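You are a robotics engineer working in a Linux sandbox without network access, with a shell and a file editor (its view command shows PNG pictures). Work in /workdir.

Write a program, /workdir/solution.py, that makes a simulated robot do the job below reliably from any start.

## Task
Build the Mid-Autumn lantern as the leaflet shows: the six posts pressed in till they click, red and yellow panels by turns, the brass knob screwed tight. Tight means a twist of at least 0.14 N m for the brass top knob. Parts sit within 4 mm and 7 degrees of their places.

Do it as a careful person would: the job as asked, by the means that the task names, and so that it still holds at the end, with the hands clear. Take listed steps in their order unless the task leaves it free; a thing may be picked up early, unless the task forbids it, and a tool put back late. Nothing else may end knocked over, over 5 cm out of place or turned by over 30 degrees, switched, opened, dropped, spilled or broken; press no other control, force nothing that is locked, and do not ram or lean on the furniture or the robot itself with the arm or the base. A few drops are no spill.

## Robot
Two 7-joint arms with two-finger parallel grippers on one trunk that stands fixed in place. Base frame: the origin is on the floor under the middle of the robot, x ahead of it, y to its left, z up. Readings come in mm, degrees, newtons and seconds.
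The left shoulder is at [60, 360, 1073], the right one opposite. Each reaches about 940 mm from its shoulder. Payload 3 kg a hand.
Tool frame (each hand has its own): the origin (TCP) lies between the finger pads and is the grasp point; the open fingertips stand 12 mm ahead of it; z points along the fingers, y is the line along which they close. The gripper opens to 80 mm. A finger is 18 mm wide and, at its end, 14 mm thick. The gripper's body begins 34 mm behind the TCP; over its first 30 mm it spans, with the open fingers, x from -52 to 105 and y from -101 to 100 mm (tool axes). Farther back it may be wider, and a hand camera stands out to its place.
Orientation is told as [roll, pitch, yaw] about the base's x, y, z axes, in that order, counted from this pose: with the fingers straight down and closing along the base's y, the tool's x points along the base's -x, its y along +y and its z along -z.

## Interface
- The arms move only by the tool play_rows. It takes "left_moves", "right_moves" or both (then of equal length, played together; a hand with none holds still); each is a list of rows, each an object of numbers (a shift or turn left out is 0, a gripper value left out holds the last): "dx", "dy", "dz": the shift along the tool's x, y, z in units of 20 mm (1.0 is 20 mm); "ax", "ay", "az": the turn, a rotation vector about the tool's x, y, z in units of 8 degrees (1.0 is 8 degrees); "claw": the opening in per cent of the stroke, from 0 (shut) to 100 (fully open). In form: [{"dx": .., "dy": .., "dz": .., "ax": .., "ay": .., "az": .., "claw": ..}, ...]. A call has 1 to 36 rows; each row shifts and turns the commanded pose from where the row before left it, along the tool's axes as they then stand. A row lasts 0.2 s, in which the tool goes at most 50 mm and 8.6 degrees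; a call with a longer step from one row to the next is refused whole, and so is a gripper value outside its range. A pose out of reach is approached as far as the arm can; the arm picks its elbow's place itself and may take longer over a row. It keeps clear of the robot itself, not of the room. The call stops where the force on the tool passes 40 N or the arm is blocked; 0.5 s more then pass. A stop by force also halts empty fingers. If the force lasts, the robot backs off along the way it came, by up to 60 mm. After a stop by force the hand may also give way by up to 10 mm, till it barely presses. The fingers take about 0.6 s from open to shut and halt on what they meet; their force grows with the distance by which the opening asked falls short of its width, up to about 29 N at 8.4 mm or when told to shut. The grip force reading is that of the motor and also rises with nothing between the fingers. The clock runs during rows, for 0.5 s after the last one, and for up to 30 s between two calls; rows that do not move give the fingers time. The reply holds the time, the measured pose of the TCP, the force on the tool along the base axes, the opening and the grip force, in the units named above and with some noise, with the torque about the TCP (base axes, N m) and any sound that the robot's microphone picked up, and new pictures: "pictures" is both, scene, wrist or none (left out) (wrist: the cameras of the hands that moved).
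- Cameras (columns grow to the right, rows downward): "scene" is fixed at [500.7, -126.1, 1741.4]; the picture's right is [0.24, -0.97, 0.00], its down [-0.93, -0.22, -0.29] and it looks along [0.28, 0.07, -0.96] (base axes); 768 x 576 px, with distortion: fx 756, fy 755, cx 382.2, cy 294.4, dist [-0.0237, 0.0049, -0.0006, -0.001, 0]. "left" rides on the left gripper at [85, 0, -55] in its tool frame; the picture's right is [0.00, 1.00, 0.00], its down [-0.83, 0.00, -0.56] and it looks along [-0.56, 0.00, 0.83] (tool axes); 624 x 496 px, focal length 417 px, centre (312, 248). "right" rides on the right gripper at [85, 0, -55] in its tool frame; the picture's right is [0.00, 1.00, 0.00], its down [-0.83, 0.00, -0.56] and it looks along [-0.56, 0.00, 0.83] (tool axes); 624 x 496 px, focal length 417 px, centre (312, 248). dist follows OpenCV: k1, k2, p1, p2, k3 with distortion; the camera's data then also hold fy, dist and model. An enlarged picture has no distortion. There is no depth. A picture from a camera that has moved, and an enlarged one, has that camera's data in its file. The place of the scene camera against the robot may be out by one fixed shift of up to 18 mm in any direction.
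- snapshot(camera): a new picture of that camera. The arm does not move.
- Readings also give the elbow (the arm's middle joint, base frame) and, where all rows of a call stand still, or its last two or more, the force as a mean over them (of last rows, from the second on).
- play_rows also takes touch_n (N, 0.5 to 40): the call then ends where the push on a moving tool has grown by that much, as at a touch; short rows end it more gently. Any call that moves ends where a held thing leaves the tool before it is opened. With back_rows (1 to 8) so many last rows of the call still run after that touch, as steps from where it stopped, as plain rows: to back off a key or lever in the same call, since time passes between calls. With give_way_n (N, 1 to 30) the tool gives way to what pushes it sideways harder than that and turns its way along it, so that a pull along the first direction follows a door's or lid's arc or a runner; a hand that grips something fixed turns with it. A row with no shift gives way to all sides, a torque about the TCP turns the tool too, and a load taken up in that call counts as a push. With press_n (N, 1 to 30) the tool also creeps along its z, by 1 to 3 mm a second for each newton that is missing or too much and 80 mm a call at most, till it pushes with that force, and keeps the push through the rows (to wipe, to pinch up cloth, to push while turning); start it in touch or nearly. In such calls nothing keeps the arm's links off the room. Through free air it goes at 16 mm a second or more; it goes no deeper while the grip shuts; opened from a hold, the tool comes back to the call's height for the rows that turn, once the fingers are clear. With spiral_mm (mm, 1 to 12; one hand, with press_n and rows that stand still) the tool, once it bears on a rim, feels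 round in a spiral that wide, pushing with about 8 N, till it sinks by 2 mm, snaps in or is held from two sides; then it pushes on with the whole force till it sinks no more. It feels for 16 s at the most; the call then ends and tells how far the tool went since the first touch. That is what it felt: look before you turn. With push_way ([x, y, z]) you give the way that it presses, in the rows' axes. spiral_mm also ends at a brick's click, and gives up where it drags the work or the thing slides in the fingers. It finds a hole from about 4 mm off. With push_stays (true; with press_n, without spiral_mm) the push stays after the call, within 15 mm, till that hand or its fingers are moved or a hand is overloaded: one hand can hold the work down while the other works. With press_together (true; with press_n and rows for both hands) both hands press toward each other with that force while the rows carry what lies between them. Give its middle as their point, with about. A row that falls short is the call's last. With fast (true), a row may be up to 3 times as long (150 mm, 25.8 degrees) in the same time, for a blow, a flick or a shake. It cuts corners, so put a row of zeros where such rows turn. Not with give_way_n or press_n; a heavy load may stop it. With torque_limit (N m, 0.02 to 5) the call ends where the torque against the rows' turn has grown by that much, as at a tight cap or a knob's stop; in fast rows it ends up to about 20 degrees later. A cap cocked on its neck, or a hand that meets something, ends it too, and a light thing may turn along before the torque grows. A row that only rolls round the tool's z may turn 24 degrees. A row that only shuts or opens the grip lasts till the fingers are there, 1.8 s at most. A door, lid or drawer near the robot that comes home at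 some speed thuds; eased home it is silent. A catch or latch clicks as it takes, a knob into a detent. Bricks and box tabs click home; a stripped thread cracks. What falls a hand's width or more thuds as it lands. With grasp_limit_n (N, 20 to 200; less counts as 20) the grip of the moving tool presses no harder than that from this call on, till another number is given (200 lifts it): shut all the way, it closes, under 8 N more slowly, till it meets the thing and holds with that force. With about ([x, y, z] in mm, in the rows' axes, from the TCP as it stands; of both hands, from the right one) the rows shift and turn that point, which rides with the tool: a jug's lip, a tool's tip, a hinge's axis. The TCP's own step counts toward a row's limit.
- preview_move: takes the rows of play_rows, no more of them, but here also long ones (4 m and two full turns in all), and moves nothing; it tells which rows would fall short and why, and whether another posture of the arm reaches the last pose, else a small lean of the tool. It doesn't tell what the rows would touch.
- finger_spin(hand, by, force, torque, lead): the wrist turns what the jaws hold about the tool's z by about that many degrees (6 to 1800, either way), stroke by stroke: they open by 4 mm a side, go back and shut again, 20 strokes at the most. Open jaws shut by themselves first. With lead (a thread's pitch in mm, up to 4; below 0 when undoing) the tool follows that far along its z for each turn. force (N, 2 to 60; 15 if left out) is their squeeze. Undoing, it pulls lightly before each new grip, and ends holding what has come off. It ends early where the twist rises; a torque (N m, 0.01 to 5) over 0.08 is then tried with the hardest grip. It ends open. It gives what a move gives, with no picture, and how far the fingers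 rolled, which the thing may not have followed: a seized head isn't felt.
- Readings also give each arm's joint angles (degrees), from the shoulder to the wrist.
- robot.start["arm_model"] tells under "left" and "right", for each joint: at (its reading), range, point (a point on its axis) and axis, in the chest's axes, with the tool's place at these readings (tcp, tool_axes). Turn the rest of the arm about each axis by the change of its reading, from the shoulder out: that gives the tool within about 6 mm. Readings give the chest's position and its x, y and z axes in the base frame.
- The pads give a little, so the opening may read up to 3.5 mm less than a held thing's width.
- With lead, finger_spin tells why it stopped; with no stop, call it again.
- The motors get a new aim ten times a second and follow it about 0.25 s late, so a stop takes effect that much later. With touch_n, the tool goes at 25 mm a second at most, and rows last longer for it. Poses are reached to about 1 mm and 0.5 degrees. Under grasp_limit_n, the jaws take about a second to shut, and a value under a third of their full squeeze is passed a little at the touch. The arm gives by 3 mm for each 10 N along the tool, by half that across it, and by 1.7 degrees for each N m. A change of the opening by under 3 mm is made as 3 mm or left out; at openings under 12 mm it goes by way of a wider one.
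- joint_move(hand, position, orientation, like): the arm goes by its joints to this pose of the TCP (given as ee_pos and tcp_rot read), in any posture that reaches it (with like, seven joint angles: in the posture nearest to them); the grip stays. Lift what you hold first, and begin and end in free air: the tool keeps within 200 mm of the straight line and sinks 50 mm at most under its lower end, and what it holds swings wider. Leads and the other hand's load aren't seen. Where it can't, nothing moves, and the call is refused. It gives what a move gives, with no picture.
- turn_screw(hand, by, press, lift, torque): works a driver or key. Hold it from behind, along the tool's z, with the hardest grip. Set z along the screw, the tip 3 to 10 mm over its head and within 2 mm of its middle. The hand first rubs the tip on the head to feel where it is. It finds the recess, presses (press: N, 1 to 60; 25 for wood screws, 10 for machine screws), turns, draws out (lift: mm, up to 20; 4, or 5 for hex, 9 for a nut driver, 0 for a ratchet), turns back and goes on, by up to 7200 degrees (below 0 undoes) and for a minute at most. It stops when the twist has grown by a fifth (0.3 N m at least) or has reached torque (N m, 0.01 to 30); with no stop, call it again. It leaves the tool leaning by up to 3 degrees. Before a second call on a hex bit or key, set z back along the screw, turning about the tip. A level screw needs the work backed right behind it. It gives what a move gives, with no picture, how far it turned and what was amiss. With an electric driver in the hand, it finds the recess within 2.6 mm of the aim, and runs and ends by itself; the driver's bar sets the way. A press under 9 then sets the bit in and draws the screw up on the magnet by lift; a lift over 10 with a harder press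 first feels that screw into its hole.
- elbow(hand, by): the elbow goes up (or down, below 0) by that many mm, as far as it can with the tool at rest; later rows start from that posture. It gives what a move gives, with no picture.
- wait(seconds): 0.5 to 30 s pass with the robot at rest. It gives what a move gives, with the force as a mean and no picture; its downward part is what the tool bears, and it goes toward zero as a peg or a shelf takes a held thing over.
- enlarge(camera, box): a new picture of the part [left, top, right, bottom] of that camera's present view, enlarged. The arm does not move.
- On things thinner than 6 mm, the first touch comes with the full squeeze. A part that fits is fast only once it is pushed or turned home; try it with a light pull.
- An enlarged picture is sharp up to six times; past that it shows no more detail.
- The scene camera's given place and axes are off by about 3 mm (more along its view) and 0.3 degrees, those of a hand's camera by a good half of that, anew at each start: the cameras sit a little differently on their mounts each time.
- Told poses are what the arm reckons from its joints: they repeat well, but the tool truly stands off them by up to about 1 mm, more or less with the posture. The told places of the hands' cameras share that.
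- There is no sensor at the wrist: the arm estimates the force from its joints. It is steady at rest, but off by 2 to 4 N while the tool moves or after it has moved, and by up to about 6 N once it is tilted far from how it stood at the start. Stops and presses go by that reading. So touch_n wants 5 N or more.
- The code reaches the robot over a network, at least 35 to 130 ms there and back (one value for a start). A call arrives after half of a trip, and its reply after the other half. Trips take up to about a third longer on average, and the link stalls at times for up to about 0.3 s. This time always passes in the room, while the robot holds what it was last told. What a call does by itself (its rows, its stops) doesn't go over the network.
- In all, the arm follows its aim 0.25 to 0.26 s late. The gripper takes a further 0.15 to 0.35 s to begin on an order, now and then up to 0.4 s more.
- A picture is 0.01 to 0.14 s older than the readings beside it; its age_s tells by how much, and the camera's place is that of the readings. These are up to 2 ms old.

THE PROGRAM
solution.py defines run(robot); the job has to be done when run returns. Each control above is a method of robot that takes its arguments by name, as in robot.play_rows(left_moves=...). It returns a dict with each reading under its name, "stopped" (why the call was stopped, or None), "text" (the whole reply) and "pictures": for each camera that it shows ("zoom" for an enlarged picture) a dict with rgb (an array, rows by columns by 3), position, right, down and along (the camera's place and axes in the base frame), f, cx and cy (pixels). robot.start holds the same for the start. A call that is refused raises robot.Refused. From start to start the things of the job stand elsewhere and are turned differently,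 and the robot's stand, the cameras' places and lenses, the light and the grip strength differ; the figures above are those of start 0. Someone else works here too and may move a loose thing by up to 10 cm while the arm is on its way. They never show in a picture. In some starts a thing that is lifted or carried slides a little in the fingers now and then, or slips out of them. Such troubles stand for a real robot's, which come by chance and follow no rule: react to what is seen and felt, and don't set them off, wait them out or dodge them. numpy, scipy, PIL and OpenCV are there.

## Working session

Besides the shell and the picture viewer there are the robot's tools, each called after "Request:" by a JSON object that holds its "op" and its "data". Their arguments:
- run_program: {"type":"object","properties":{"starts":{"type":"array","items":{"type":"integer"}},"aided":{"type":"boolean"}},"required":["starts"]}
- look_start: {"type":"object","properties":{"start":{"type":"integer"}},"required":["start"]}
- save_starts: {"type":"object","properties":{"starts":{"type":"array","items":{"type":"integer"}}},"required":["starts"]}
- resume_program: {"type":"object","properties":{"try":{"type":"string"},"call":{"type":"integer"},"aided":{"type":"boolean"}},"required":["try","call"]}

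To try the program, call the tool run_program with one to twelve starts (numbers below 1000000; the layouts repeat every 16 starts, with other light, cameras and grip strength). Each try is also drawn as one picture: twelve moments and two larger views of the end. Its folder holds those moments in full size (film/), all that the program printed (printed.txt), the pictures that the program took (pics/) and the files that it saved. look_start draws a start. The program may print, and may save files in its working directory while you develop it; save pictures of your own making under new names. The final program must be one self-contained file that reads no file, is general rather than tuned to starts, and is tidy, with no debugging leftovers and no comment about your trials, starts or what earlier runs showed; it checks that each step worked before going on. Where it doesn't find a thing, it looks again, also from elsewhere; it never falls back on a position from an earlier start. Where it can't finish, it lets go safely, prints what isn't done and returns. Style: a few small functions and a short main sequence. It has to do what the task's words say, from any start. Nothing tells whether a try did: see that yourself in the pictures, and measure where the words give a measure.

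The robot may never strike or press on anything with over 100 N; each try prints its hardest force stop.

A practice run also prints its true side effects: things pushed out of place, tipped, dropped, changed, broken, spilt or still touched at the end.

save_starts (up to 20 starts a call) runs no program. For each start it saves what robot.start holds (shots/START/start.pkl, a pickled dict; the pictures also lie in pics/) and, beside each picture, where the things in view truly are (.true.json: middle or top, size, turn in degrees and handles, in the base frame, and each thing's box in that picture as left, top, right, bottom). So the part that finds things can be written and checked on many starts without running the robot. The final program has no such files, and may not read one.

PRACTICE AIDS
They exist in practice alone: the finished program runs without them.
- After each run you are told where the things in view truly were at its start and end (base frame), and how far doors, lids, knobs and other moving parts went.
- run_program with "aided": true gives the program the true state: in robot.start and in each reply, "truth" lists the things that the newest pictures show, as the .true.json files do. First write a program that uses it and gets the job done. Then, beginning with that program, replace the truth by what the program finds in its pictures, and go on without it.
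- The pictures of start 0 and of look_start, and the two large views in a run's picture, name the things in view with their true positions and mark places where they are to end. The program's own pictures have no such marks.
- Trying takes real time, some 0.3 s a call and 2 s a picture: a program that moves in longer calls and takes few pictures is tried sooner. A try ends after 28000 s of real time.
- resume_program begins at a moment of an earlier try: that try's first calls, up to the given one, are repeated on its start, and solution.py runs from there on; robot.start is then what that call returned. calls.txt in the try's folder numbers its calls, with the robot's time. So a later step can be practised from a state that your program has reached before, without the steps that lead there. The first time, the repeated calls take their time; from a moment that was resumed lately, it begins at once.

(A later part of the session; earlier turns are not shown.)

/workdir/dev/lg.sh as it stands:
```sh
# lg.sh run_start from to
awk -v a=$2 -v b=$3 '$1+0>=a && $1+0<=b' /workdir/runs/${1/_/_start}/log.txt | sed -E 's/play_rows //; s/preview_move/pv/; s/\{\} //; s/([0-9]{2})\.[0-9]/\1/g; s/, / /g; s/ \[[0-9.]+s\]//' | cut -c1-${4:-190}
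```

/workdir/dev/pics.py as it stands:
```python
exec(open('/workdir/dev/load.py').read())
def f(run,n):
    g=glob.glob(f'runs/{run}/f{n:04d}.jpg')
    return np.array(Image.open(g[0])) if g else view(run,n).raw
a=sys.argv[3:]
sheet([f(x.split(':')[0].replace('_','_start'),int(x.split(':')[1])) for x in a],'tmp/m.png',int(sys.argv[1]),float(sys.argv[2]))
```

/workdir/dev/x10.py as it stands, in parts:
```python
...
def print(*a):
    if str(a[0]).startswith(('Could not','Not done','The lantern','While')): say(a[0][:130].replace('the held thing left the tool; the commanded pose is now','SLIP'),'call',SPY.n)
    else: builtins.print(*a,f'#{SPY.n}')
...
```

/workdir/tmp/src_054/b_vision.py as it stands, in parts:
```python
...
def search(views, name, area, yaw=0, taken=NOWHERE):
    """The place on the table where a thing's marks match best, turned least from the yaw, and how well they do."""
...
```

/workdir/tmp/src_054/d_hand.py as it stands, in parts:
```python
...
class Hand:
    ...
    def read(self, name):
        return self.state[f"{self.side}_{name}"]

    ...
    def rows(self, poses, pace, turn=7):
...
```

Request:
{"op": "run_program", "data": {"starts": [151,152,153,154,155,156,157,158,159,160,161,162]}}

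```text
start 151: the program ran to its end; ended at 1433 s after 735 calls; force stops 0; side effects: none; picture: runs/055_start151/film.png
truly, at the start (base frame, mm): lantern base middle [822.0, -95.0, 822.0], turned -85.0 degrees; red silk panel middle [667.0, -301.0, 790.0], turned 17.0 degrees; yellow silk panel middle [699.0, -408.0, 790.0], turned 17.0 degrees; red silk panel middle [677.0, -335.0, 790.0], turned 17.0 degrees; shadow drum middle [718.0, 284.0, 759.0], turned 148.0 degrees; yellow silk panel middle [710.0, -445.0, 790.0], turned 17.0 degrees; red silk panel middle [688.0, -372.0, 790.0], turned 17.0 degrees; yellow silk panel middle [721.0, -483.0, 790.0], turned 17.0 degrees; green lantern roof middle [805.0, 145.0, 741.0], turned -90.0 degrees; electric candle middle [586.0, 184.0, 762.0], turned 128.0 degrees; six-sided top frame middle [631.0, 47.0, 727.0], turned -86.0 degrees; bamboo post middle [841.0, -221.0, 797.0], turned 0.0 degrees; bamboo post middle [842.0, -263.0, 797.0], turned 0.0 degrees; bamboo post middle [842.0, -305.0, 797.0], turned 0.0 degrees; bamboo post middle [842.0, -347.0, 797.0], turned 0.0 degrees; bamboo post middle [843.0, -389.0, 797.0], turned 0.0 degrees
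truly, at the end (base frame, mm): lantern base middle [633.0, -102.0, 822.0], turned -28.0 degrees; red silk panel middle [666.0, -155.0, 794.0], turned 32.0 degrees; yellow silk panel middle [604.0, -158.0, 794.0], turned -28.0 degrees; red silk panel middle [570.0, -105.0, 794.0], turned 92.0 degrees; shadow drum middle [633.0, -103.0, 797.0], turned 79.0 degrees; yellow silk panel middle [695.0, -99.0, 794.0], turned 92.0 degrees; yellow silk panel middle [599.0, -50.0, 794.0], turned 32.0 degrees; green lantern roof middle [633.0, -102.0, 891.0], turned -51.0 degrees; six-sided top frame middle [633.0, -101.0, 863.0], turned 92.0 degrees; bamboo post middle [693.0, -134.0, 802.0], turned 92.0 degrees; bamboo post middle [636.0, -170.0, 802.0], turned 2.0 degrees; bamboo post middle [575.0, -139.0, 802.0], turned 2.0 degrees; bamboo post middle [572.0, -71.0, 802.0], turned 2.0 degrees; brass top knob middle [633.0, -102.0, 928.0], turned -117.0 degrees; black lead middle [632.0, 462.0, 723.0]; toffee middle [612.0, -590.0, 728.0], turned -90.0 degrees
Could not bring the base within reach: the left arm did not get there: stopped in row 25 (left hand): the held thing left the tool call 114
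The lantern is built. call 735

start 152: the program ran to its end; ended at 1393 s after 717 calls; force stops 0; side effects: none; picture: runs/055_start152/film.png
truly, at the start (base frame, mm): lantern base middle [821.0, -21.0, 822.0], turned -85.0 degrees; red silk panel middle [667.0, -126.0, 790.0], turned 5.0 degrees; yellow silk panel middle [677.0, -238.0, 790.0], turned 5.0 degrees; red silk panel middle [670.0, -162.0, 790.0], turned 5.0 degrees; shadow drum middle [741.0, 347.0, 759.0], turned 46.0 degrees; yellow silk panel middle [680.0, -275.0, 790.0], turned 5.0 degrees; red silk panel middle [673.0, -200.0, 790.0], turned 5.0 degrees; yellow silk panel middle [683.0, -315.0, 790.0], turned 5.0 degrees; green lantern roof middle [790.0, 192.0, 741.0], turned -83.0 degrees; electric candle middle [617.0, 229.0, 762.0], turned 157.0 degrees; six-sided top frame middle [610.0, 50.0, 727.0], turned 93.0 degrees; bamboo post middle [767.0, -213.0, 797.0], turned 8.0 degrees; bamboo post middle [773.0, -255.0, 797.0], turned 8.0 degrees; bamboo post middle [779.0, -296.0, 797.0], turned 8.0 degrees; bamboo post middle [785.0, -338.0, 797.0], turned 8.0 degrees; bamboo post middle [792.0, -380.0, 797.0], turned 8.0 degrees
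truly, at the end (base frame, mm): lantern base middle [636.0, -3.0, 822.0], turned 111.0 degrees; red silk panel middle [585.0, -23.0, 794.0], turned -69.0 degrees; shadow drum middle [637.0, -4.0, 797.0], turned -173.0 degrees; green lantern roof middle [637.0, -2.0, 891.0], turned 91.0 degrees; electric candle middle [637.0, -3.0, 778.0], turned 40.0 degrees; six-sided top frame middle [636.0, -2.0, 863.0], turned 171.0 degrees; bamboo post middle [593.0, -56.0, 802.0], turned 126.0 degrees; bamboo post middle [569.0, 8.0, 802.0], turned 156.0 degrees; brass top knob middle [636.0, -3.0, 928.0], turned -2.0 degrees; toffee middle [612.0, -540.0, 728.0], turned -90.0 degrees; black lead middle [632.0, 512.0, 723.0]; nougat middle [696.0, -540.0, 728.0], turned -90.0 degrees; black plug middle [721.0, 466.0, 726.0], turned -90.0 degrees; black plug middle [720.0, 558.0, 725.0], turned -90.0 degrees
The lantern is built. call 717

start 153: the program ran to its end; ended at 1344 s after 690 calls; force stops 0; side effects: none; picture: runs/055_start153/film.png
truly, at the start (base frame, mm): lantern base middle [820.0, -20.0, 822.0], turned -89.0 degrees; red silk panel middle [664.0, -170.0, 790.0], turned -7.0 degrees; yellow silk panel middle [649.0, -281.0, 790.0], turned -7.0 degrees; red silk panel middle [659.0, -205.0, 790.0], turned -7.0 degrees; shadow drum middle [639.0, 410.0, 759.0], turned 101.0 degrees; yellow silk panel middle [644.0, -318.0, 790.0], turned -7.0 degrees; red silk panel middle [654.0, -243.0, 790.0], turned -7.0 degrees; yellow silk panel middle [639.0, -358.0, 790.0], turned -7.0 degrees; green lantern roof middle [805.0, 195.0, 741.0], turned -90.0 degrees; electric candle middle [693.0, 316.0, 762.0], turned 148.0 degrees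; six-sided top frame middle [655.0, 75.0, 727.0], turned -90.0 degrees; bamboo post middle [762.0, -216.0, 797.0], turned 22.0 degrees; bamboo post middle [778.0, -255.0, 797.0], turned 22.0 degrees; bamboo post middle [793.0, -294.0, 797.0], turned 22.0 degrees; bamboo post middle [809.0, -333.0, 797.0], turned 22.0 degrees; bamboo post middle [825.0, -372.0, 797.0], turned 22.0 degrees
truly, at the end (base frame, mm): lantern base middle [635.0, -42.0, 822.0], turned -102.0 degrees; red silk panel middle [696.0, -55.0, 794.0], turned 78.0 degrees; shadow drum middle [634.0, -42.0, 797.0], turned -153.0 degrees; yellow silk panel middle [652.0, -95.0, 794.0], turned 18.0 degrees; green lantern roof middle [636.0, -43.0, 891.0], turned -137.0 degrees; electric candle middle [635.0, -42.0, 778.0], turned -117.0 degrees; six-sided top frame middle [635.0, -42.0, 863.0], turned -42.0 degrees; bamboo post middle [686.0, -88.0, 802.0], turned 23.0 degrees; brass top knob middle [635.0, -42.0, 928.0], turned 151.0 degrees; toffee middle [612.0, -540.0, 728.0], turned -90.0 degrees; black lead middle [632.0, 512.0, 723.0]; nougat middle [696.0, -540.0, 728.0], turned -90.0 degrees; black plug middle [721.0, 466.0, 726.0], turned -90.0 degrees; panel rack middle [651.0, -267.0, 736.0], turned -98.0 degrees; black plug middle [720.0, 558.0, 725.0], turned -90.0 degrees
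The lantern is built. call 690

start 154: the program ran to its end; ended at 1374 s after 688 calls; force stops 0; side effects: none; picture: runs/055_start154/film.png
truly, at the start (base frame, mm): lantern base middle [822.0, -39.0, 822.0], turned -91.0 degrees; red silk panel middle [649.0, -221.0, 790.0], turned 18.0 degrees; yellow silk panel middle [684.0, -327.0, 790.0], turned 18.0 degrees; red silk panel middle [660.0, -255.0, 790.0], turned 18.0 degrees; shadow drum middle [714.0, 381.0, 759.0], turned -73.0 degrees; yellow silk panel middle [695.0, -363.0, 790.0], turned 18.0 degrees; red silk panel middle [672.0, -291.0, 790.0], turned 18.0 degrees; yellow silk panel middle [708.0, -401.0, 790.0], turned 18.0 degrees; green lantern roof middle [805.0, 195.0, 741.0], turned -90.0 degrees; electric candle middle [624.0, 165.0, 762.0], turned 69.0 degrees; six-sided top frame middle [643.0, 35.0, 727.0], turned -82.0 degrees; bamboo post middle [822.0, -179.0, 797.0], turned 2.0 degrees; bamboo post middle [823.0, -221.0, 797.0], turned 2.0 degrees; bamboo post middle [824.0, -263.0, 797.0], turned 2.0 degrees; bamboo post middle [825.0, -305.0, 797.0], turned 2.0 degrees; bamboo post middle [826.0, -347.0, 797.0], turned 2.0 degrees
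truly, at the end (base frame, mm): lantern base middle [635.0, -92.0, 822.0], turned 61.0 degrees; shadow drum middle [635.0, -92.0, 797.0], turned 18.0 degrees; yellow silk panel middle [581.0, -124.0, 794.0], turned 121.0 degrees; red silk panel middle [636.0, -154.0, 794.0], turned -179.0 degrees; green lantern roof middle [635.0, -91.0, 891.0], turned 23.0 degrees; electric candle middle [635.0, -92.0, 778.0], turned -13.0 degrees; six-sided top frame middle [635.0, -91.0, 863.0], turned 120.0 degrees; bamboo post middle [670.0, -150.0, 802.0], turned 76.0 degrees; bamboo post middle [602.0, -151.0, 802.0], turned 46.0 degrees; bamboo post middle [567.0, -92.0, 802.0], turned 31.0 degrees; brass top knob middle [635.0, -92.0, 928.0], turned -169.0 degrees; toffee middle [612.0, -540.0, 728.0], turned -90.0 degrees; black lead middle [632.0, 512.0, 723.0]; nougat middle [696.0, -540.0, 728.0], turned -90.0 degrees; panel rack middle [679.0, -314.0, 736.0], turned -71.0 degrees; black plug middle [721.0, 466.0, 726.0], turned -90.0 degrees
The lantern is built. call 688

start 155: the program ran to its end; ended at 1293 s after 681 calls; force stops 1, the hardest at 40 N; side effects: none; picture: runs/055_start155/film.png
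truly, at the start (base frame, mm): lantern base middle [816.0, -74.0, 822.0], turned -90.0 degrees; red silk panel middle [683.0, -251.0, 790.0], turned -10.0 degrees; yellow silk panel middle [664.0, -362.0, 790.0], turned -10.0 degrees; red silk panel middle [677.0, -287.0, 790.0], turned -10.0 degrees; shadow drum middle [666.0, 279.0, 759.0], turned 52.0 degrees; yellow silk panel middle [658.0, -399.0, 790.0], turned -10.0 degrees; red silk panel middle [671.0, -324.0, 790.0], turned -10.0 degrees; yellow silk panel middle [651.0, -439.0, 790.0], turned -10.0 degrees; green lantern roof middle [805.0, 145.0, 741.0], turned -90.0 degrees; electric candle middle [662.0, 142.0, 762.0], turned -82.0 degrees; six-sided top frame middle [652.0, 19.0, 727.0], turned -88.0 degrees; bamboo post middle [786.0, -250.0, 797.0], turned 8.0 degrees; bamboo post middle [791.0, -292.0, 797.0], turned 8.0 degrees; bamboo post middle [797.0, -334.0, 797.0], turned 8.0 degrees; bamboo post middle [802.0, -375.0, 797.0], turned 8.0 degrees; bamboo post middle [808.0, -417.0, 797.0], turned 8.0 degrees
truly, at the end (base frame, mm): lantern base middle [632.0, -101.0, 822.0], turned 65.0 degrees; red silk panel middle [637.0, -163.0, 794.0], turned -175.0 degrees; shadow drum middle [632.0, -101.0, 797.0], turned -47.0 degrees; yellow silk panel middle [586.0, -133.0, 794.0], turned 125.0 degrees; green lantern roof middle [632.0, -101.0, 891.0], turned 39.0 degrees; electric candle middle [631.0, -101.0, 778.0], turned 178.0 degrees; six-sided top frame middle [632.0, -101.0, 863.0], turned -175.0 degrees; bamboo post middle [670.0, -157.0, 802.0], turned 80.0 degrees; bamboo post middle [603.0, -162.0, 802.0], turned -10.0 degrees; bamboo post middle [564.0, -106.0, 802.0], turned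 -10.0 degrees; brass top knob middle [632.0, -101.0, 928.0], turned -83.0 degrees; black lead middle [632.0, 462.0, 723.0]; toffee middle [612.0, -590.0, 728.0], turned -90.0 degrees; panel rack middle [667.0, -342.0, 736.0], turned -100.0 degrees; black plug middle [721.0, 416.0, 726.0], turned -90.0 degrees; black plug middle [720.0, 508.0, 725.0], turned -90.0 degrees
The lantern is built. call 681

start 156: the program ran to its end; ended at 1119 s after 597 calls; force stops 0; side effects: none; picture: runs/055_start156/film.png
truly, at the start (base frame, mm): lantern base middle [797.0, 20.0, 822.0], turned -89.0 degrees; red silk panel middle [601.0, -121.0, 790.0], turned -2.0 degrees; yellow silk panel middle [597.0, -233.0, 790.0], turned -2.0 degrees; red silk panel middle [600.0, -157.0, 790.0], turned -2.0 degrees; shadow drum middle [628.0, 359.0, 759.0], turned 5.0 degrees; yellow silk panel middle [595.0, -271.0, 790.0], turned -2.0 degrees; red silk panel middle [599.0, -195.0, 790.0], turned -2.0 degrees; yellow silk panel middle [594.0, -311.0, 790.0], turned -2.0 degrees; green lantern roof middle [805.0, 245.0, 741.0], turned -90.0 degrees; electric candle middle [784.0, 406.0, 762.0], turned 96.0 degrees; six-sided top frame middle [626.0, 141.0, 727.0], turned -97.0 degrees; bamboo post middle [747.0, -154.0, 797.0], turned 9.0 degrees; bamboo post middle [753.0, -195.0, 797.0], turned 9.0 degrees; bamboo post middle [759.0, -237.0, 797.0], turned 9.0 degrees; bamboo post middle [766.0, -278.0, 797.0], turned 9.0 degrees; bamboo post middle [772.0, -320.0, 797.0], turned 9.0 degrees
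truly, at the end (base frame, mm): lantern base middle [633.0, 0.0, 822.0], turned -73.0 degrees; red silk panel middle [619.0, -57.0, 794.0], turned -13.0 degrees; yellow silk panel middle [577.0, -17.0, 794.0], turned 107.0 degrees; red silk panel middle [588.0, 43.0, 794.0], turned 47.0 degrees; shadow drum middle [633.0, 0.0, 797.0], turned 150.0 degrees; yellow silk panel middle [646.0, 54.0, 794.0], turned 167.0 degrees; red silk panel middle [693.0, 18.0, 794.0], turned -73.0 degrees; yellow silk panel middle [678.0, -43.0, 794.0], turned -133.0 degrees; green lantern roof middle [805.0, 245.0, 741.0], turned -90.0 degrees; six-sided top frame middle [631.0, 177.0, 727.0], turned -113.0 degrees; bamboo post middle [653.0, -65.0, 802.0], turned -14.0 degrees; bamboo post middle [586.0, -49.0, 802.0], turned -59.0 degrees; bamboo post middle [614.0, 65.0, 802.0], turned -58.0 degrees; bamboo post middle [680.0, 49.0, 802.0], turned -37.0 degrees; bamboo post middle [699.0, -16.0, 802.0], turned -28.0 degrees; brass top knob middle [675.0, 330.0, 731.0], turned 119.0 degrees
Could not bring the base within reach: the left arm did not get there: stopped in row 5 (left hand): the held thing left the tool; call 84
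Could not press in post 2: the right arm did not get there: stopped in row 4 (right hand): the held thing left the tool; the comma call 235
Could not put on the frame: there is no way to carry the frame. call 565
Could not put on the frame: there is no way to carry the frame. call 581
Could not put on the frame: there is no way to carry the frame. call 595
Not done: put on the frame, put on the roof, screw the knob tight. call 597

start 157: the program ran to its end; ended at 1200 s after 620 calls; force stops 0; side effects: none; picture: runs/055_start157/film.png
truly, at the start (base frame, mm): lantern base middle [819.0, -35.0, 822.0], turned -88.0 degrees; red silk panel middle [658.0, -117.0, 790.0], turned 3.0 degrees; yellow silk panel middle [664.0, -229.0, 790.0], turned 3.0 degrees; red silk panel middle [660.0, -153.0, 790.0], turned 3.0 degrees; shadow drum middle [723.0, 336.0, 759.0], turned 1.0 degrees; yellow silk panel middle [665.0, -267.0, 790.0], turned 3.0 degrees; red silk panel middle [662.0, -191.0, 790.0], turned 3.0 degrees; yellow silk panel middle [667.0, -307.0, 790.0], turned 3.0 degrees; green lantern roof middle [805.0, 195.0, 741.0], turned -90.0 degrees; electric candle middle [668.0, 238.0, 762.0], turned -3.0 degrees; six-sided top frame middle [637.0, 107.0, 727.0], turned -98.0 degrees; bamboo post middle [768.0, -162.0, 797.0], turned 1.0 degrees; bamboo post middle [769.0, -204.0, 797.0], turned 1.0 degrees; bamboo post middle [769.0, -246.0, 797.0], turned 1.0 degrees; bamboo post middle [770.0, -288.0, 797.0], turned 1.0 degrees; bamboo post middle [771.0, -330.0, 797.0], turned 1.0 degrees
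truly, at the end (base frame, mm): lantern base middle [637.0, 9.0, 822.0], turned -72.0 degrees; red silk panel middle [693.0, 26.0, 794.0], turned 107.0 degrees; yellow silk panel middle [680.0, -31.0, 794.0], turned 48.0 degrees; red silk panel middle [624.0, -45.0, 794.0], turned -12.0 degrees; shadow drum middle [636.0, 9.0, 797.0], turned 119.0 degrees; yellow silk panel middle [632.0, -91.0, 738.0], turned -87.0 degrees; red silk panel middle [593.0, 48.0, 794.0], turned 47.0 degrees; yellow silk panel middle [649.0, 66.0, 794.0], turned -12.0 degrees; green lantern roof middle [805.0, 195.0, 741.0], turned -90.0 degrees; six-sided top frame middle [631.0, 190.0, 727.0], turned -120.0 degrees; bamboo post middle [657.0, -56.0, 802.0], turned -13.0 degrees; bamboo post middle [591.0, -41.0, 802.0], turned -58.0 degrees; bamboo post middle [616.0, 74.0, 802.0], turned -58.0 degrees; bamboo post middle [683.0, 59.0, 802.0], turned -28.0 degrees; bamboo post middle [703.0, -6.0, 802.0], turned -27.0 degrees; brass top knob middle [678.0, 339.0, 731.0], turned 124.0 degrees
Could not put on the drum: the left arm did not get there: stopped in row 8 (left hand): the held thing left the tool; the command call 58
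Could not slide in panel 5: the right arm did not get there: stopped in row 15 (right hand): the held thing left the tool; the com call 471
Could not slide in panel 5: there is no way to carry the panel. call 519
Could not slide in panel 5: there is no way to carry the panel. call 535
Could not slide in panel 5: there is no way to carry the panel. call 549
Could not slide in panel 5: there is no way to carry the panel. call 588
Could not slide in panel 5: there is no way to carry the panel. call 604
Could not slide in panel 5: there is no way to carry the panel. call 618
Not done: slide in panel 5, put on the frame, put on the roof, screw the knob tight. call 620

start 158: the program ran to its end; ended at 1703 s after 841 calls; force stops 0; side effects: none; picture: runs/055_start158/film.png
truly, at the start (base frame, mm): lantern base middle [802.0, -133.0, 822.0], turned -77.0 degrees; red silk panel middle [647.0, -321.0, 790.0], turned 24.0 degrees; yellow silk panel middle [692.0, -423.0, 790.0], turned 24.0 degrees; red silk panel middle [661.0, -353.0, 790.0], turned 24.0 degrees; shadow drum middle [717.0, 260.0, 759.0], turned -53.0 degrees; yellow silk panel middle [708.0, -457.0, 790.0], turned 24.0 degrees; red silk panel middle [677.0, -388.0, 790.0], turned 24.0 degrees; yellow silk panel middle [724.0, -494.0, 790.0], turned 24.0 degrees; green lantern roof middle [794.0, 113.0, 741.0], turned -89.0 degrees; electric candle middle [603.0, 127.0, 762.0], turned -150.0 degrees; six-sided top frame middle [617.0, -48.0, 727.0], turned 86.0 degrees; bamboo post middle [834.0, -278.0, 797.0], turned -1.0 degrees; bamboo post middle [834.0, -320.0, 797.0], turned -1.0 degrees; bamboo post middle [833.0, -362.0, 797.0], turned -1.0 degrees; bamboo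 post middle [832.0, -404.0, 797.0], turned -1.0 degrees; bamboo post middle [832.0, -446.0, 797.0], turned -1.0 degrees
truly, at the end (base frame, mm): lantern base middle [634.0, -102.0, 822.0], turned 166.0 degrees; red silk panel middle [620.0, -156.0, 794.0], turned -14.0 degrees; yellow silk panel middle [574.0, -119.0, 794.0], turned -74.0 degrees; red silk panel middle [694.0, -85.0, 794.0], turned -74.0 degrees; yellow silk panel middle [679.0, -145.0, 794.0], turned -134.0 degrees; green lantern roof middle [633.0, -101.0, 891.0], turned 140.0 degrees; six-sided top frame middle [633.0, -102.0, 863.0], turned -134.0 degrees; bamboo post middle [568.0, -85.0, 802.0], turned -74.0 degrees; bamboo post middle [652.0, -167.0, 802.0], turned -119.0 degrees; bamboo post middle [586.0, -150.0, 802.0], turned -44.0 degrees; brass top knob middle [634.0, -102.0, 928.0], turned -82.0 degrees; black lead middle [632.0, 412.0, 723.0]; panel rack middle [686.0, -409.0, 736.0], turned -66.0 degrees; toffee middle [612.0, -640.0, 728.0], turned -90.0 degrees; black plug middle [720.0, 458.0, 725.0], turned -90.0 degrees; yellow plug middle [723.0, 517.0, 726.0], turned -90.0 degrees
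Could not press in post 2: the right arm did not get there: stopped in row 11 (right hand): the held thing left the tool; the comm call 184
Could not press in post 2: the right arm did not get there: stopped in row 6 (right hand): the held thing left the tool; the comma call 239
The lantern is built. call 841

start 159: the program ran to its end; ended at 1344 s after 718 calls; force stops 0; side effects: none; picture: runs/055_start159/film.png
truly, at the start (base frame, mm): lantern base middle [792.0, -46.0, 822.0], turned -85.0 degrees; red silk panel middle [684.0, -181.0, 790.0], turned -11.0 degrees; yellow silk panel middle [662.0, -290.0, 790.0], turned -11.0 degrees; red silk panel middle [677.0, -216.0, 790.0], turned -11.0 degrees; shadow drum middle [701.0, 400.0, 759.0], turned 46.0 degrees; yellow silk panel middle [655.0, -328.0, 790.0], turned -11.0 degrees; red silk panel middle [670.0, -253.0, 790.0], turned -11.0 degrees; yellow silk panel middle [647.0, -367.0, 790.0], turned -11.0 degrees; green lantern roof middle [805.0, 195.0, 741.0], turned -90.0 degrees; electric candle middle [593.0, 334.0, 762.0], turned -112.0 degrees; six-sided top frame middle [608.0, 165.0, 727.0], turned -165.0 degrees; bamboo post middle [848.0, -177.0, 797.0], turned 5.0 degrees; bamboo post middle [851.0, -218.0, 797.0], turned 5.0 degrees; bamboo post middle [855.0, -260.0, 797.0], turned 5.0 degrees; bamboo post middle [858.0, -302.0, 797.0], turned 5.0 degrees; bamboo post middle [862.0, -344.0, 797.0], turned 5.0 degrees
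truly, at the end (base frame, mm): lantern base middle [634.0, -49.0, 822.0], turned -34.0 degrees; yellow silk panel middle [608.0, 3.0, 794.0], turned 26.0 degrees; red silk panel middle [661.0, -105.0, 794.0], turned -154.0 degrees; yellow silk panel middle [602.0, -95.0, 794.0], turned 146.0 degrees; red silk panel middle [571.0, -45.0, 794.0], turned 86.0 degrees; green lantern roof middle [634.0, -49.0, 891.0], turned -76.0 degrees; six-sided top frame middle [633.0, -49.0, 863.0], turned -154.0 degrees; bamboo post middle [690.0, -88.0, 802.0], turned 56.0 degrees; bamboo post middle [628.0, -117.0, 802.0], turned 131.0 degrees; bamboo post middle [572.0, -78.0, 802.0], turned 10.0 degrees; bamboo post middle [578.0, -11.0, 802.0], turned 10.0 degrees; brass top knob middle [634.0, -49.0, 928.0], turned 157.0 degrees; toffee middle [612.0, -540.0, 728.0], turned -90.0 degrees; black lead middle [632.0, 512.0, 723.0]; nougat middle [696.0, -540.0, 728.0], turned -90.0 degrees; black plug middle [721.0, 466.0, 726.0], turned -90.0 degrees
Could not screw the knob tight: it is not between the fingers. call 523
The lantern is built. call 718

start 160: the program ran to its end; ended at 581 s after 240 calls; force stops 0; side effects: lan drum broken; picture: runs/055_start160/film.png
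truly, at the start (base frame, mm): lantern base middle [824.0, -41.0, 822.0], turned -94.0 degrees; red silk panel middle [626.0, -97.0, 790.0], turned 9.0 degrees; yellow silk panel middle [644.0, -207.0, 790.0], turned 9.0 degrees; red silk panel middle [632.0, -132.0, 790.0], turned 9.0 degrees; shadow drum middle [664.0, 267.0, 759.0], turned 13.0 degrees; yellow silk panel middle [650.0, -244.0, 790.0], turned 9.0 degrees; red silk panel middle [638.0, -169.0, 790.0], turned 9.0 degrees; yellow silk panel middle [657.0, -284.0, 790.0], turned 9.0 degrees; green lantern roof middle [805.0, 195.0, 741.0], turned -90.0 degrees; electric candle middle [674.0, 192.0, 762.0], turned 8.0 degrees; six-sided top frame middle [655.0, 75.0, 727.0], turned -90.0 degrees; bamboo post middle [755.0, -202.0, 797.0], turned 3.0 degrees; bamboo post middle [757.0, -244.0, 797.0], turned 3.0 degrees; bamboo post middle [759.0, -286.0, 797.0], turned 3.0 degrees; bamboo post middle [761.0, -328.0, 797.0], turned 3.0 degrees; bamboo post middle [763.0, -370.0, 797.0], turned 3.0 degrees
truly, at the end (base frame, mm): lantern base middle [825.0, -41.0, 822.0], turned -94.0 degrees; red silk panel middle [626.0, -97.0, 790.0], turned 9.0 degrees; yellow silk panel middle [644.0, -207.0, 790.0], turned 9.0 degrees; red silk panel middle [632.0, -132.0, 790.0], turned 9.0 degrees; shadow drum middle [620.0, 180.0, 746.0], turned 150.0 degrees; yellow silk panel middle [650.0, -244.0, 790.0], turned 9.0 degrees; red silk panel middle [638.0, -169.0, 790.0], turned 9.0 degrees; yellow silk panel middle [657.0, -284.0, 790.0], turned 9.0 degrees; green lantern roof middle [805.0, 195.0, 741.0], turned -90.0 degrees; electric candle middle [824.0, -40.0, 778.0], turned -30.0 degrees; six-sided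 top frame middle [655.0, 75.0, 727.0], turned -90.0 degrees; bamboo post middle [755.0, -202.0, 797.0], turned 3.0 degrees; bamboo post middle [757.0, -244.0, 797.0], turned 3.0 degrees; bamboo post middle [759.0, -286.0, 797.0], turned 3.0 degrees; bamboo post middle [761.0, -328.0, 797.0], turned 3.0 degrees; bamboo post middle [763.0, -370.0, 797.0], turned 3.0 degrees
Could not put on the drum: the left arm did not get there: stopped in row 28 (left hand): the held thing left the tool; the comman call 57
Could not put on the drum: the drum is not where it was. call 130
Could not put on the drum: the drum cannot be found. call 183
Could not put on the drum: the drum cannot be found. call 237
Not done: put on the drum, bring the base within reach, check the right camera, press in post 1, press in post 2, press in post 3, call 240

start 161: the program ran to its end; ended at 1313 s after 695 calls; force stops 0; side effects: none; picture: runs/055_start161/film.png
truly, at the start (base frame, mm): lantern base middle [814.0, -40.0, 822.0], turned -92.0 degrees; red silk panel middle [684.0, -170.0, 790.0], turned 6.0 degrees; yellow silk panel middle [696.0, -281.0, 790.0], turned 6.0 degrees; red silk panel middle [688.0, -205.0, 790.0], turned 6.0 degrees; shadow drum middle [609.0, 240.0, 759.0], turned 25.0 degrees; yellow silk panel middle [700.0, -319.0, 790.0], turned 6.0 degrees; red silk panel middle [692.0, -243.0, 790.0], turned 6.0 degrees; yellow silk panel middle [704.0, -359.0, 790.0], turned 6.0 degrees; green lantern roof middle [805.0, 195.0, 741.0], turned -90.0 degrees; electric candle middle [686.0, 281.0, 762.0], turned 160.0 degrees; six-sided top frame middle [632.0, 75.0, 727.0], turned -88.0 degrees; bamboo post middle [851.0, -194.0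, 797.0], turned -4.0 degrees; bamboo post middle [848.0, -236.0, 797.0], turned -4.0 degrees; bamboo post middle [844.0, -277.0, 797.0], turned -4.0 degrees; bamboo post middle [841.0, -319.0, 797.0], turned -4.0 degrees; bamboo post middle [838.0, -361.0, 797.0], turned -4.0 degrees
truly, at the end (base frame, mm): lantern base middle [634.0, -50.0, 822.0], turned 148.0 degrees; shadow drum middle [634.0, -51.0, 797.0], turned 10.0 degrees; red silk panel middle [696.0, -52.0, 794.0], turned -92.0 degrees; yellow silk panel middle [661.0, -99.0, 794.0], turned -152.0 degrees; green lantern roof middle [634.0, -51.0, 891.0], turned 113.0 degrees; electric candle middle [634.0, -50.0, 778.0], turned 133.0 degrees; six-sided top frame middle [635.0, -51.0, 863.0], turned 28.0 degrees; bamboo post middle [692.0, -86.0, 802.0], turned -91.0 degrees; bamboo post middle [632.0, -118.0, 802.0], turned -151.0 degrees; brass top knob middle [634.0, -50.0, 928.0], turned 49.0 degrees; toffee middle [612.0, -540.0, 728.0], turned -90.0 degrees; black lead middle [632.0, 512.0, 723.0]; nougat middle [696.0, -540.0, 728.0], turned -90.0 degrees; black plug middle [721.0, 466.0, 726.0], turned -90.0 degrees; black plug middle [720.0, 558.0, 725.0], turned -90.0 degrees; panel rack middle [693.0, -267.0, 736.0], turned -83.0 degrees
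The lantern is built. call 695

start 162: the program ran to its end; ended at 1275 s after 659 calls; force stops 0; side effects: none; picture: runs/055_start162/film.png
truly, at the start (base frame, mm): lantern base middle [812.0, -80.0, 822.0], turned -90.0 degrees; red silk panel middle [676.0, -186.0, 790.0], turned -21.0 degrees; yellow silk panel middle [635.0, -290.0, 790.0], turned -21.0 degrees; red silk panel middle [663.0, -219.0, 790.0], turned -21.0 degrees; shadow drum middle [757.0, 324.0, 759.0], turned -176.0 degrees; yellow silk panel middle [621.0, -325.0, 790.0], turned -21.0 degrees; red silk panel middle [649.0, -254.0, 790.0], turned -21.0 degrees; yellow silk panel middle [606.0, -363.0, 790.0], turned -21.0 degrees; green lantern roof middle [805.0, 145.0, 741.0], turned -90.0 degrees; electric candle middle [680.0, 253.0, 762.0], turned -50.0 degrees; six-sided top frame middle [616.0, 107.0, 727.0], turned -159.0 degrees; bamboo post middle [870.0, -220.0, 797.0], turned -6.0 degrees; bamboo post middle [866.0, -262.0, 797.0], turned -6.0 degrees; bamboo post middle [861.0, -304.0, 797.0], turned -6.0 degrees; bamboo post middle [857.0, -345.0, 797.0], turned -6.0 degrees; bamboo post middle [853.0, -387.0, 797.0], turned -6.0 degrees
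truly, at the end (base frame, mm): lantern base middle [638.0, -42.0, 822.0], turned 124.0 degrees; shadow drum middle [638.0, -42.0, 797.0], turned -84.0 degrees; green lantern roof middle [637.0, -42.0, 891.0], turned 106.0 degrees; electric candle middle [638.0, -43.0, 778.0], turned -148.0 degrees; six-sided top frame middle [638.0, -42.0, 863.0], turned -56.0 degrees; bamboo post middle [675.0, -99.0, 802.0], turned 153.0 degrees; brass top knob middle [638.0, -42.0, 928.0], turned -166.0 degrees; black lead middle [632.0, 462.0, 723.0]; toffee middle [612.0, -590.0, 728.0], turned -90.0 degrees; panel rack middle [642.0, -271.0, 736.0], turned -112.0 degrees; black plug middle [721.0, 416.0, 726.0], turned -90.0 degrees; black plug middle [720.0, 508.0, 725.0], turned -90.0 degrees; nougat middle [696.0, -590.0, 728.0], turned -90.0 degrees; yellow plug middle [723.0, 567.0, 726.0], turned -90.0 degrees
The lantern is built. call 659
```

```bash
cd /workdir; echo == 156; grep -A16 "== 4 " runs/055_start156/full.txt | cut -c1-170; grep -A8 "== 18 " runs/055_start156/full.txt | cut -c1-170; echo == 160; grep -A44 "== 3 " runs/055_start160/full.txt | grep -v again | cut -c1-190; echo == 155; grep -n "stopped in" runs/055_start155/log.txt | grep -v "changed by as much" | cut -c1-330
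```

```text
== 156
== 4 bring the base within reach call 73 t 135.4 #73
way [715.97  10.42 720.  ] [635.   0. 720.] [30. 37. 45. 52. 59. 61. 60. 61. 61. 61. 61. 62. 62. 62. 60. 55. 51. 47. 42. 38. 33. 29. 25. 22.] #73
plan frame left [34.  13.5  0.   0.   6.2 14.   0.   0. ] [11.2, 11.2] [657.49 154.8  733.48  23.37   0.     0.  ] [664.  190.  733.5  -0.    0.    0. ] #75
   measured frame 0.98 [-0.32  0.19  0.  ] #77
picked frame 6.8 [0.95 0.03 0.62] #81
Could not bring the base within reach: the left arm did not get there: stopped in row 5 (left hand): the held thing left the tool; call 84
   again base 0.92 0.93 [792.54  20.84] 4 #100
   again panel rack 0.78 0.79 [ 598.1 -214.9] 4 #100
   again post rack 0.93 0.93 [ 760.1 -257.5] 2 #100
   again roof 0.9 0.91 [808.7 243.8] 1 #100
      postures [0.87, 0.84] #118
   hunted frame 0.87 [631.46 176.94 726.8 ] tilt 0 #118
      postures [0.88, 0.85] #137
   located frame 0.88 [631.38 176.79 726.7 ] tilt 0 heading 0 #137
way [715.97  10.42 720.  ] [635.   0. 720.] [30. 37. 45. 52. 59. 61. 60. 61. 61. 61. 61. 62. 62. 62. 60. 55. 51. 47. 42. 38. 33. 29. 25. 22.] #137
      postures [0.6, 0.71, 0.6, 0.66] #157
   located knob 0.71 [701.11 -93.35 731.  ] tilt 90 heading -22 #157
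== 18 put on the frame call 565 t 1066.5 #565
Could not put on the frame: there is no way to carry the frame. call 565
   again base 0.77 0.76 [629.3   -1.38] 5 #581
   again frame 0.99 0.99 [630.6  178.69] 2 #581
   again panel rack 0.71 0.73 [ 594.4  -218.81] 4 #581
   again post rack 0.57 0.62 [ 750.58 -241.21] 21 #581
   again roof 0.92 0.93 [808.1 243.9] 1 #581
Could not put on the frame: there is no way to carry the frame. call 581
   again base 0.77 0.78 [634.3   -0.68] 1 #595
== 160
== 3 put on the drum call 46 t 78.1 #46
plan drum left [ 0 84  0 45 15 20  0  0] [6.7, 3.8] [661.9 264.4 804.   74.5  45.    0. ] [ 825.05  -41.13  846.   -169.45   45.      0.  ] #48
   measured drum 0.82 [ 3.39 -1.46  0.  ] #51
picked drum 12.9 [-1.52  0.52  0.6 ] #55
Could not put on the drum: the left arm did not get there: stopped in row 28 (left hand): the held thing left the tool; the comman call 57
      postures [0.39, 0.38, 0.67] #88
   hunted drum 0.67 [781.53  50.78 760.08] tilt 150 #88
      postures [0.4, 0.44, 0.77] #104
   located drum 0.77 [781.83  51.05 759.96] tilt 150 heading 179 #104
plan drum left [  -9.89   52.      0.   -120.     53.     14.      0.      0.  ] [2.7, 8.2] [ 766.82   55.63  751.83 -195.82   31.29   14.64] [ 614.    169.61  756.39 -120.    -30.      0.  
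picked drum 43.3 [ 0.77  0.53 -0.74] #111
      postures [0.34, 0.54, 0.57] #130
   located drum 0.57 [624.7  180.35 748.41] tilt 93 heading -119 #130
Could not put on the drum: the drum is not where it was. call 130
      postures [0.33, 0.57, 0.57] #164
   hunted drum 0.57 [619.17 182.61 747.63] tilt 91 #164
      postures [0.33, 0.52, 0.57] #183
   located drum 0.57 [624.83 179.98 748.35] tilt 93 heading -120 #183
      postures [0.35, 0.43, 0.44] #183
   hunted drum 0.44 [870.02 -97.31 829.56] tilt 47 #183
      postures [0.39, 0.38, 0.43] #183
   hunted drum 0.43 [ 729.46 -251.74  792.3 ] tilt 25 #183
Could not put on the drum: the drum cannot be found. call 183
      postures [0.33, 0.55, 0.55] #218
   hunted drum 0.55 [618.52 182.61 746.89] tilt 90 #218
      postures [0.33, 0.52, 0.55] #237
   located drum 0.55 [624.3  179.83 747.6 ] tilt 91 heading -119 #237
      postures [0.38, 0.36, 0.42] #237
   hunted drum 0.42 [868.87 -72.87 832.65] tilt 53 #237
      postures [0.43, 0.42, 0.44] #237
== 155
100:88 l play_rows 7 {'touch_n': 6} t180.6 [595.9, 89.1, 733.6] [0.1, 0.0, -179.9] F[0.6, -2.9, -1.4] w6.9 g32.8 q[-2.0, 47.6, 27.5, 110.1, -39.7, 32.1, -127.4] stopped in row 7 (left hand): the force on the tool passed its limit at 40 N (the readings are from after the   [1.9s]
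```

```bash
cd /workdir && bash dev/lg.sh 055_155 80 92; grep -A8 "== 4 " runs/055_start155/full.txt | cut -c1-170; bash dev/lg.sh 055_160 55 58;  bash dev/lg.sh 055_160 108 118; grep -E " enlarge " runs/055_start160/log.txt | awk '{print $1}' | tr '\n' ' '; python dev/pics.py 4 .5 055_160:93 055_160:97 055_160:100 055_160:104 2>&1 | tail -1
```

```text
80 l 3 t161 [622 1.5 955] [0.1 0.1 -147] F[0.8 -0.8 -1.6] w19 g0.0 q[4.2 31 33 97 -20 56 -103]  
81 l 10 {'touch_n': 12} t169 [622 1.8 765] [0.1 0.1 -147] F[-0.8 -1.0 -0.8] w19 g0.1 q[10 50 24 96 -29 40 -97]  
82 l 4 {'touch_n': 6} t172 [622 1.7 733] [0.1 0.1 -147] F[1.0 -1.2 -1.6] w19 g0.1 q[11 53 23 94 -30 38 -97]  
83 l 3 t173 [622 1.7 733] [0.0 0.1 -147] F[1.1 -1.2 -1.8] w6.9 g33 q[11 53 23 94 -30 38 -97]  
84 l 4 t175 [623 2.4 758] [0.1 0.1 -147] F[1.1 -1.8 -0.7] w6.8 g33 q[10 50 24 95 -29 39 -97]  
85 l pv 4 every row is in reach
86 l 9 t177 [595 90 758] [0.1 0.0 -179] F[0.0 -1.2 -2.4] w6.8 g33 q[-3.6 44 29 111 -38 33 -128]  
87 l 3 {'touch_n': 12} t178 [595 89 753] [0.1 0.0 -179] F[-0.2 -1.2 -2.6] w6.8 g32 q[-3.3 45 29 111 -38 33 -128]  
88 l 7 {'touch_n': 6} t180 [595 89 733] [0.1 0.0 -179] F[0.6 -2.9 -1.4] w6.9 g32 q[-2.0 47 27 110 -39 32 -127] stopped in row 7 (left hand): the force on the tool passed its limit at 40 N (t
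89 l 3 {'touch_n': 6} t181 [596 89 733] [0.1 0.0 -179] F[-0.3 -2.2 2.1] w6.8 g33 q[-2.0 47 27 110 -39 32 -127]  
90 l 6 t183 [595 89 732] [0.0 -0.1 -179] F[0.1 -0.3 -0.6] w20 g0.1 q[-2.0 47 27 110 -39 32 -127]  
91 l 8 t186 [596 89 955] [0.1 -0.1 -179] F[-0.8 -1.5 -2.5] w20 g0.1 q[-15 22 45 113 -20 51 -139]  
92 l pv 3 every row is in reach
== 4 bring the base within reach call 75 t 156.0 #75
way [724.76 -86.23 720.  ] [ 635. -100.  720.] [16. 24. 32. 41. 49. 57. 63. 66. 66. 66. 68. 67. 67. 65. 62. 60. 57. 55. 52. 50. 47. 45. 43. 44.] #75
plan frame left [34.  13.5  0.   0.   6.2 14.   0.   0. ] [11.1, 11.2] [ 622.46    1.88  733.46 -148.1     0.      0.  ] [ 596.    90.   733.5 -180.     0.     0. ] #77
   measured frame 0.94 [-0.76  0.18  0.  ] #79
picked frame 6.9 [ 0.57 -0.14 -0.06] #83
      postures [0.62, 0.73, 0.61, 0.65] #107
   located knob 0.73 [638.56 -98.71 731.  ] tilt 90 heading 36 #107
plan knob left [ 3.5  9.5  0.  90.  21.  14.   0.   0. ] [10.4, 11.2] [ 636.38 -100.31  734.5  -143.83    0.      0.  ] [680.43 230.25 734.5   30.     0.     0.  ] #109
picked knob 21.1 [ 0.62 -0.89  0.2 ] #114
55 l 3 t101 [664 266 805] [0.1 45 71] F[0.1 -1.0 2.8] w12 g41 q[-11 44 11 98 38 63 43]  
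56 l 4 t102 [664 266 830] [0.1 45 71] F[0.2 0.0 1.1] w12 g42 q[-11 41 11 99 38 64 44]  
57 l 36 t108 [671 170 1030] [0.1 0.0 -29] F[-1.4 2.0 0.2] w0.0 g32 q[0.4 18 18 100 -6.9 61 -7.5] stopped in row 28 (left hand): the held thing left the tool; the commanded pose is now the me
58 l 11 t111 [479 449 1080] [-0.1 0.1 -0.1] F[-0.6 1.9 0.1] w0.0 g32 q[-15 -20 3.2 139 1.4 61 -13]  
108 l 3 t220 [769 62 954] [14 31 164] F[-2.4 -0.4 0.6] w66 g0.1 q[-14 44 41 96 -32 18 -162]  
109 l 9 {'touch_n': 12} t228 [769 62 781] [14 31 164] F[-2.4 -0.5 -0.4] w66 g0.0 q[-4.3 61 27 88 -36 5.3 -160]  
110 l 4 {'touch_n': 6} t230 [766 56 750] [14 31 164] F[-2.8 -0.4 2.1] w66 g0.1 q[-2.0 65 25 86 -37 3.4 -159]  
111 l 3 t232 [766 56 750] [14 31 164] F[-2.3 -0.7 2.0] w43 g35 q[-2.1 65 25 86 -37 3.4 -159]  crack
112 l 4 t233 [768 61 775] [14 31 164] F[-0.6 0.0 0.1] w43 g35 q[-4.0 62 27 88 -37 4.8 -159]  
113 l pv 9 every row is in reach
114 l 24 t239 [614 170 775] [-0.2 -30 -120] F[-1.6 0.1 0.1] w43 g35 q[-19 45 33 110 6.2 41 -117]  
115 l 7 {'touch_n': 6} t241 [613 169 755] [-0.2 -30 -120] F[0.2 -0.4 2.2] w43 g35 q[-18 48 32 109 5.5 40 -117]  
116 l 6 t243 [613 169 755] [-0.1 -30 -119] F[-1.0 -0.1 2.2] w57 g0.1 q[-18 48 32 109 5.5 40 -117]  
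117 l 8 t245 [613 169 953] [-0.1 -30 -119] F[0.1 0.7 0.0] w57 g0.1 q[-27 25 42 111 13 58 -114]  
118 l pv 8 every row is in reach
16 18 20 22 26 34 35 45 46 51 92 96 100 104 121 125 130 171 175 179 183 225 229 233 237 IndexError: list index out of range
```

```bash
cd /workdir && grep -H -B1 -E "picked drum [3-5][0-9]" runs/*/full.txt | sed -E 's/runs\///; s/_start/_/; s/\/full.txt//; s/ +/ /g' | cut -c1-150; grep -l crack runs/*/log.txt; grep -h crack runs/*/log.txt | cut -c1-150; python dev/pics.py 4 .5 055_160:92 055_160:96 055_160:100 055_160:104 055_160:121 055_160:125 055_160:130 055_160:171 2>&1 | tail -1
```

```text
050_107-plan drum left [ 9.89 52. 0. 120. 53. 14. 0. 0. ] [8.1, 8.2] [731.56 69.69 753.17 34.15 -25.7 -1.36] [614. 119.61 756.39 60. 30. 0. ] #110
050_107:picked drum 50.3 [-0.81 -0.6 -1. ] #116
--
055_160-plan drum left [ -9.89 52. 0. -120. 53. 14. 0. 0. ] [2.7, 8.2] [ 766.82 55.63 751.83 -195.82 31.29 14.64] [ 614. 169.61 756.39 -120. -30. 0. ]
055_160:picked drum 43.3 [ 0.77 0.53 -0.74] #111
runs/055_start160/log.txt
111 l play_rows 3 {} t232.5 [766.8, 56.1, 750.9] [14.9, 31.3, 164.3] F[-2.3, -0.7, 2.0] w43.3 g35.2 q[-2.1, 65.4, 25.6, 86.2, -37.4, 3.4, -159.8]  cra
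```

View /workdir/tmp/m.png

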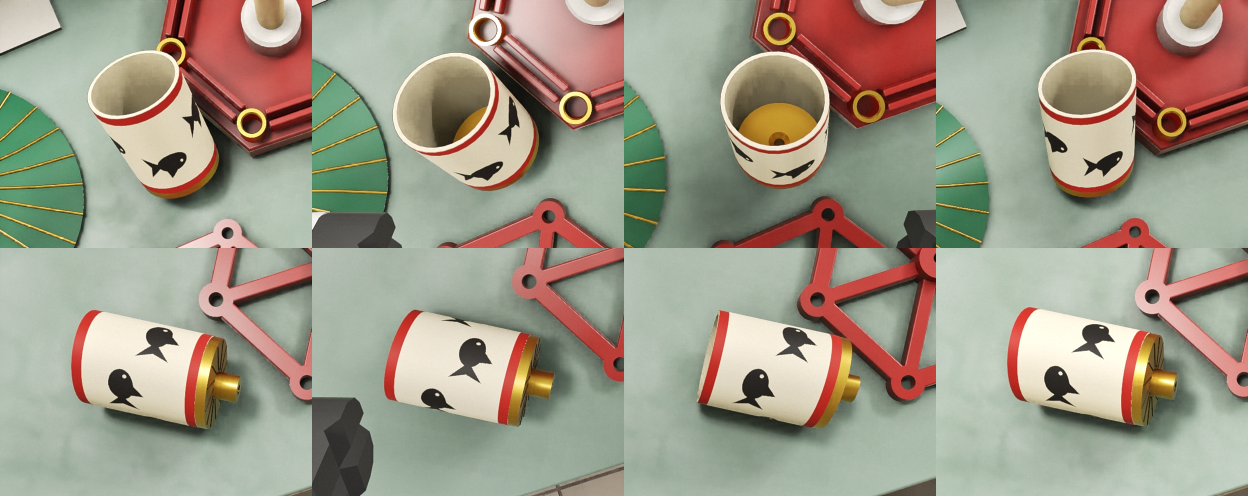

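```bash
cd /workdir && bash dev/lg.sh 050_107 116 117; cat > tmp/st.py <<'E'
import glob,re,sys,numpy as np
kind=sys.argv[1]; rows=[]
for f in sorted(glob.glob('runs/04[39]_*/full.txt')+glob.glob('runs/05[03-9]_*/full.txt')+glob.glob('runs/06*/full.txt')):
    L=open(f).read().splitlines()
    for i,l in enumerate(L):
        if l.startswith('picked '+kind):
            w=float(re.search(r' ([\d.]+) \[',l)[1]); p=[x for x in L[:i] if x.startswith('plan '+kind)][-1]
            A=[np.array(a.replace(',',' ').split(),float) for a in re.findall(r'\[([^\]]*)\]',p)]
            nxt=L[i+1]; m=re.search(r'measured .* ([\d.]+) \[(.*)\]',nxt)
            if w>1: rows.append((w,f.split('/')[1].replace('start',''),int(A[0][3]),int(A[2][3]),re.sub(r'\s+',' ',L[i-1][11+len(kind)+1:].split('#')[0])[:28] if 'measured' in L[i-1] else '-','SLIP' if 'left the tool' in nxt else np.array(m[2].split(),float).round(1) if m else nxt[:20]))
for r in sorted(rows,key=lambda r:r[0]): print(*r)
E
python tmp/st.py drum | awk 'NR<=26 || /SLIP/'; python tmp/st.py drum | wc -l
```

```text
116 l 3 t262 [731 70 751] [-1.6 -25 34] F[0.7 -0.2 1.2] w50 g24 q[29 54 -5.0 87 -37 29 92]  
117 l 4 t263 [731 70 776] [-1.6 -25 34] F[0.8 -0.5 -0.4] w50 g24 q[29 51 -4.5 89 -37 30 91]  
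12.9 055_160 45 74  0.82 [ 3.39 -1.46 0. ]  SLIP
13.0 053_130 45 -120  0.97 [-3.51 1.4 0. ]  [ 0.3 -0.4  0.4]
13.0 054_147 45 89  0.9 [ 5.19 -2.91 0. ]  [ 0.1 -0.6  0.1]
13.1 043_80 45 74  0.88 [-2.63 1.21 0. ]  [ 0.1 -0.1  0.7]
13.1 053_128 45 74  0.85 [3.01 1.88 0. ]  [-1.4 -0.7  3. ]
13.1 053_129 45 74  0.82 [-1.43 -2.72 0. ]  SLIP
13.1 053_129 55 63  0.94 [-0.38 -0.82 0. ]  [-1.5 -0.5 -0.3]
13.1 055_156 45 74  0.72 [-0.06 -1.8 0. ]  [ 0.3 -0.1  1.6]
13.2 049_92 45 -108  0.93 [0.17 0.11 0. ]  [-0.2 -0.1  0.8]
13.2 049_96 45 74  0.86 [2.95 2.29 0. ]  [-0.2 -0.3  0.5]
13.2 049_97 45 74  0.72 [0.13 1.35 0. ]  [ 0.7  0.4 -0.1]
13.2 050_112 45 74  0.93 [-1.87 0.37 0. ]  [-0.6 -0.3  0.1]
13.2 050_115 45 89  0.94 [-3.61 1.03 -0. ]  [ 0.4 -0.2  1. ]
13.2 054_142 55 -120  1.0 [-4.63 -0.75 0. ]  [-0.5 -0.4  0.6]
13.2 055_158 55 -120  1.0 [ 2.96 -6.07 -0. ]  [-1.  -0.  -0.4]
13.3 043_82 45 -120  1.0 [-4.9 1.63 0. ]  [-0.2  0.   2.8]
13.3 049_92 45 74  0.67 [-0.19 3.6 0. ]  SLIP
13.3 049_94 55 -120  1.0 [-0.91 -3.93 0. ]  [ 0.4 -0.3  1. ]
13.3 049_99 45 89  0.88 [ 4.78 -0.35 0. ]  [-0.5 -0.1  0.3]
13.3 050_108 45 74  0.72 [1.25 0.87 0. ]  [0.9 0.  0.2]
13.3 050_110 55 -120  1.0 [-3.35 -3.23 0. ]  [-0.4 -0.4  0.7]
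13.3 050_114 45 -120  0.97 [-0.84 3.13 0. ]  [-0.3 -0.   1. ]
13.3 053_131 45 89  0.96 [-0.46 -3.47 0. ]  [ 0.8 -0.1  0.5]
13.3 053_136 55 -130  1.0 [ 0.28 -0.32 -0. ]  [ 0.2 -0.3  0.1]
13.3 054_140 45 -116  1.0 [-0.05 0.12 0. ]  [-0.2 -0.   0.1]
13.3 054_144 45 74  0.81 [3.86 0.44 0. ]  [-0.3  0.1  1.6]
14.3 055_157 45 -105  1.0 [-4.41 2.08 0. ]  SLIP
14.8 050_107 45 74  0.72 [ 2.32 -0.25 0. ]  SLIP
79
```

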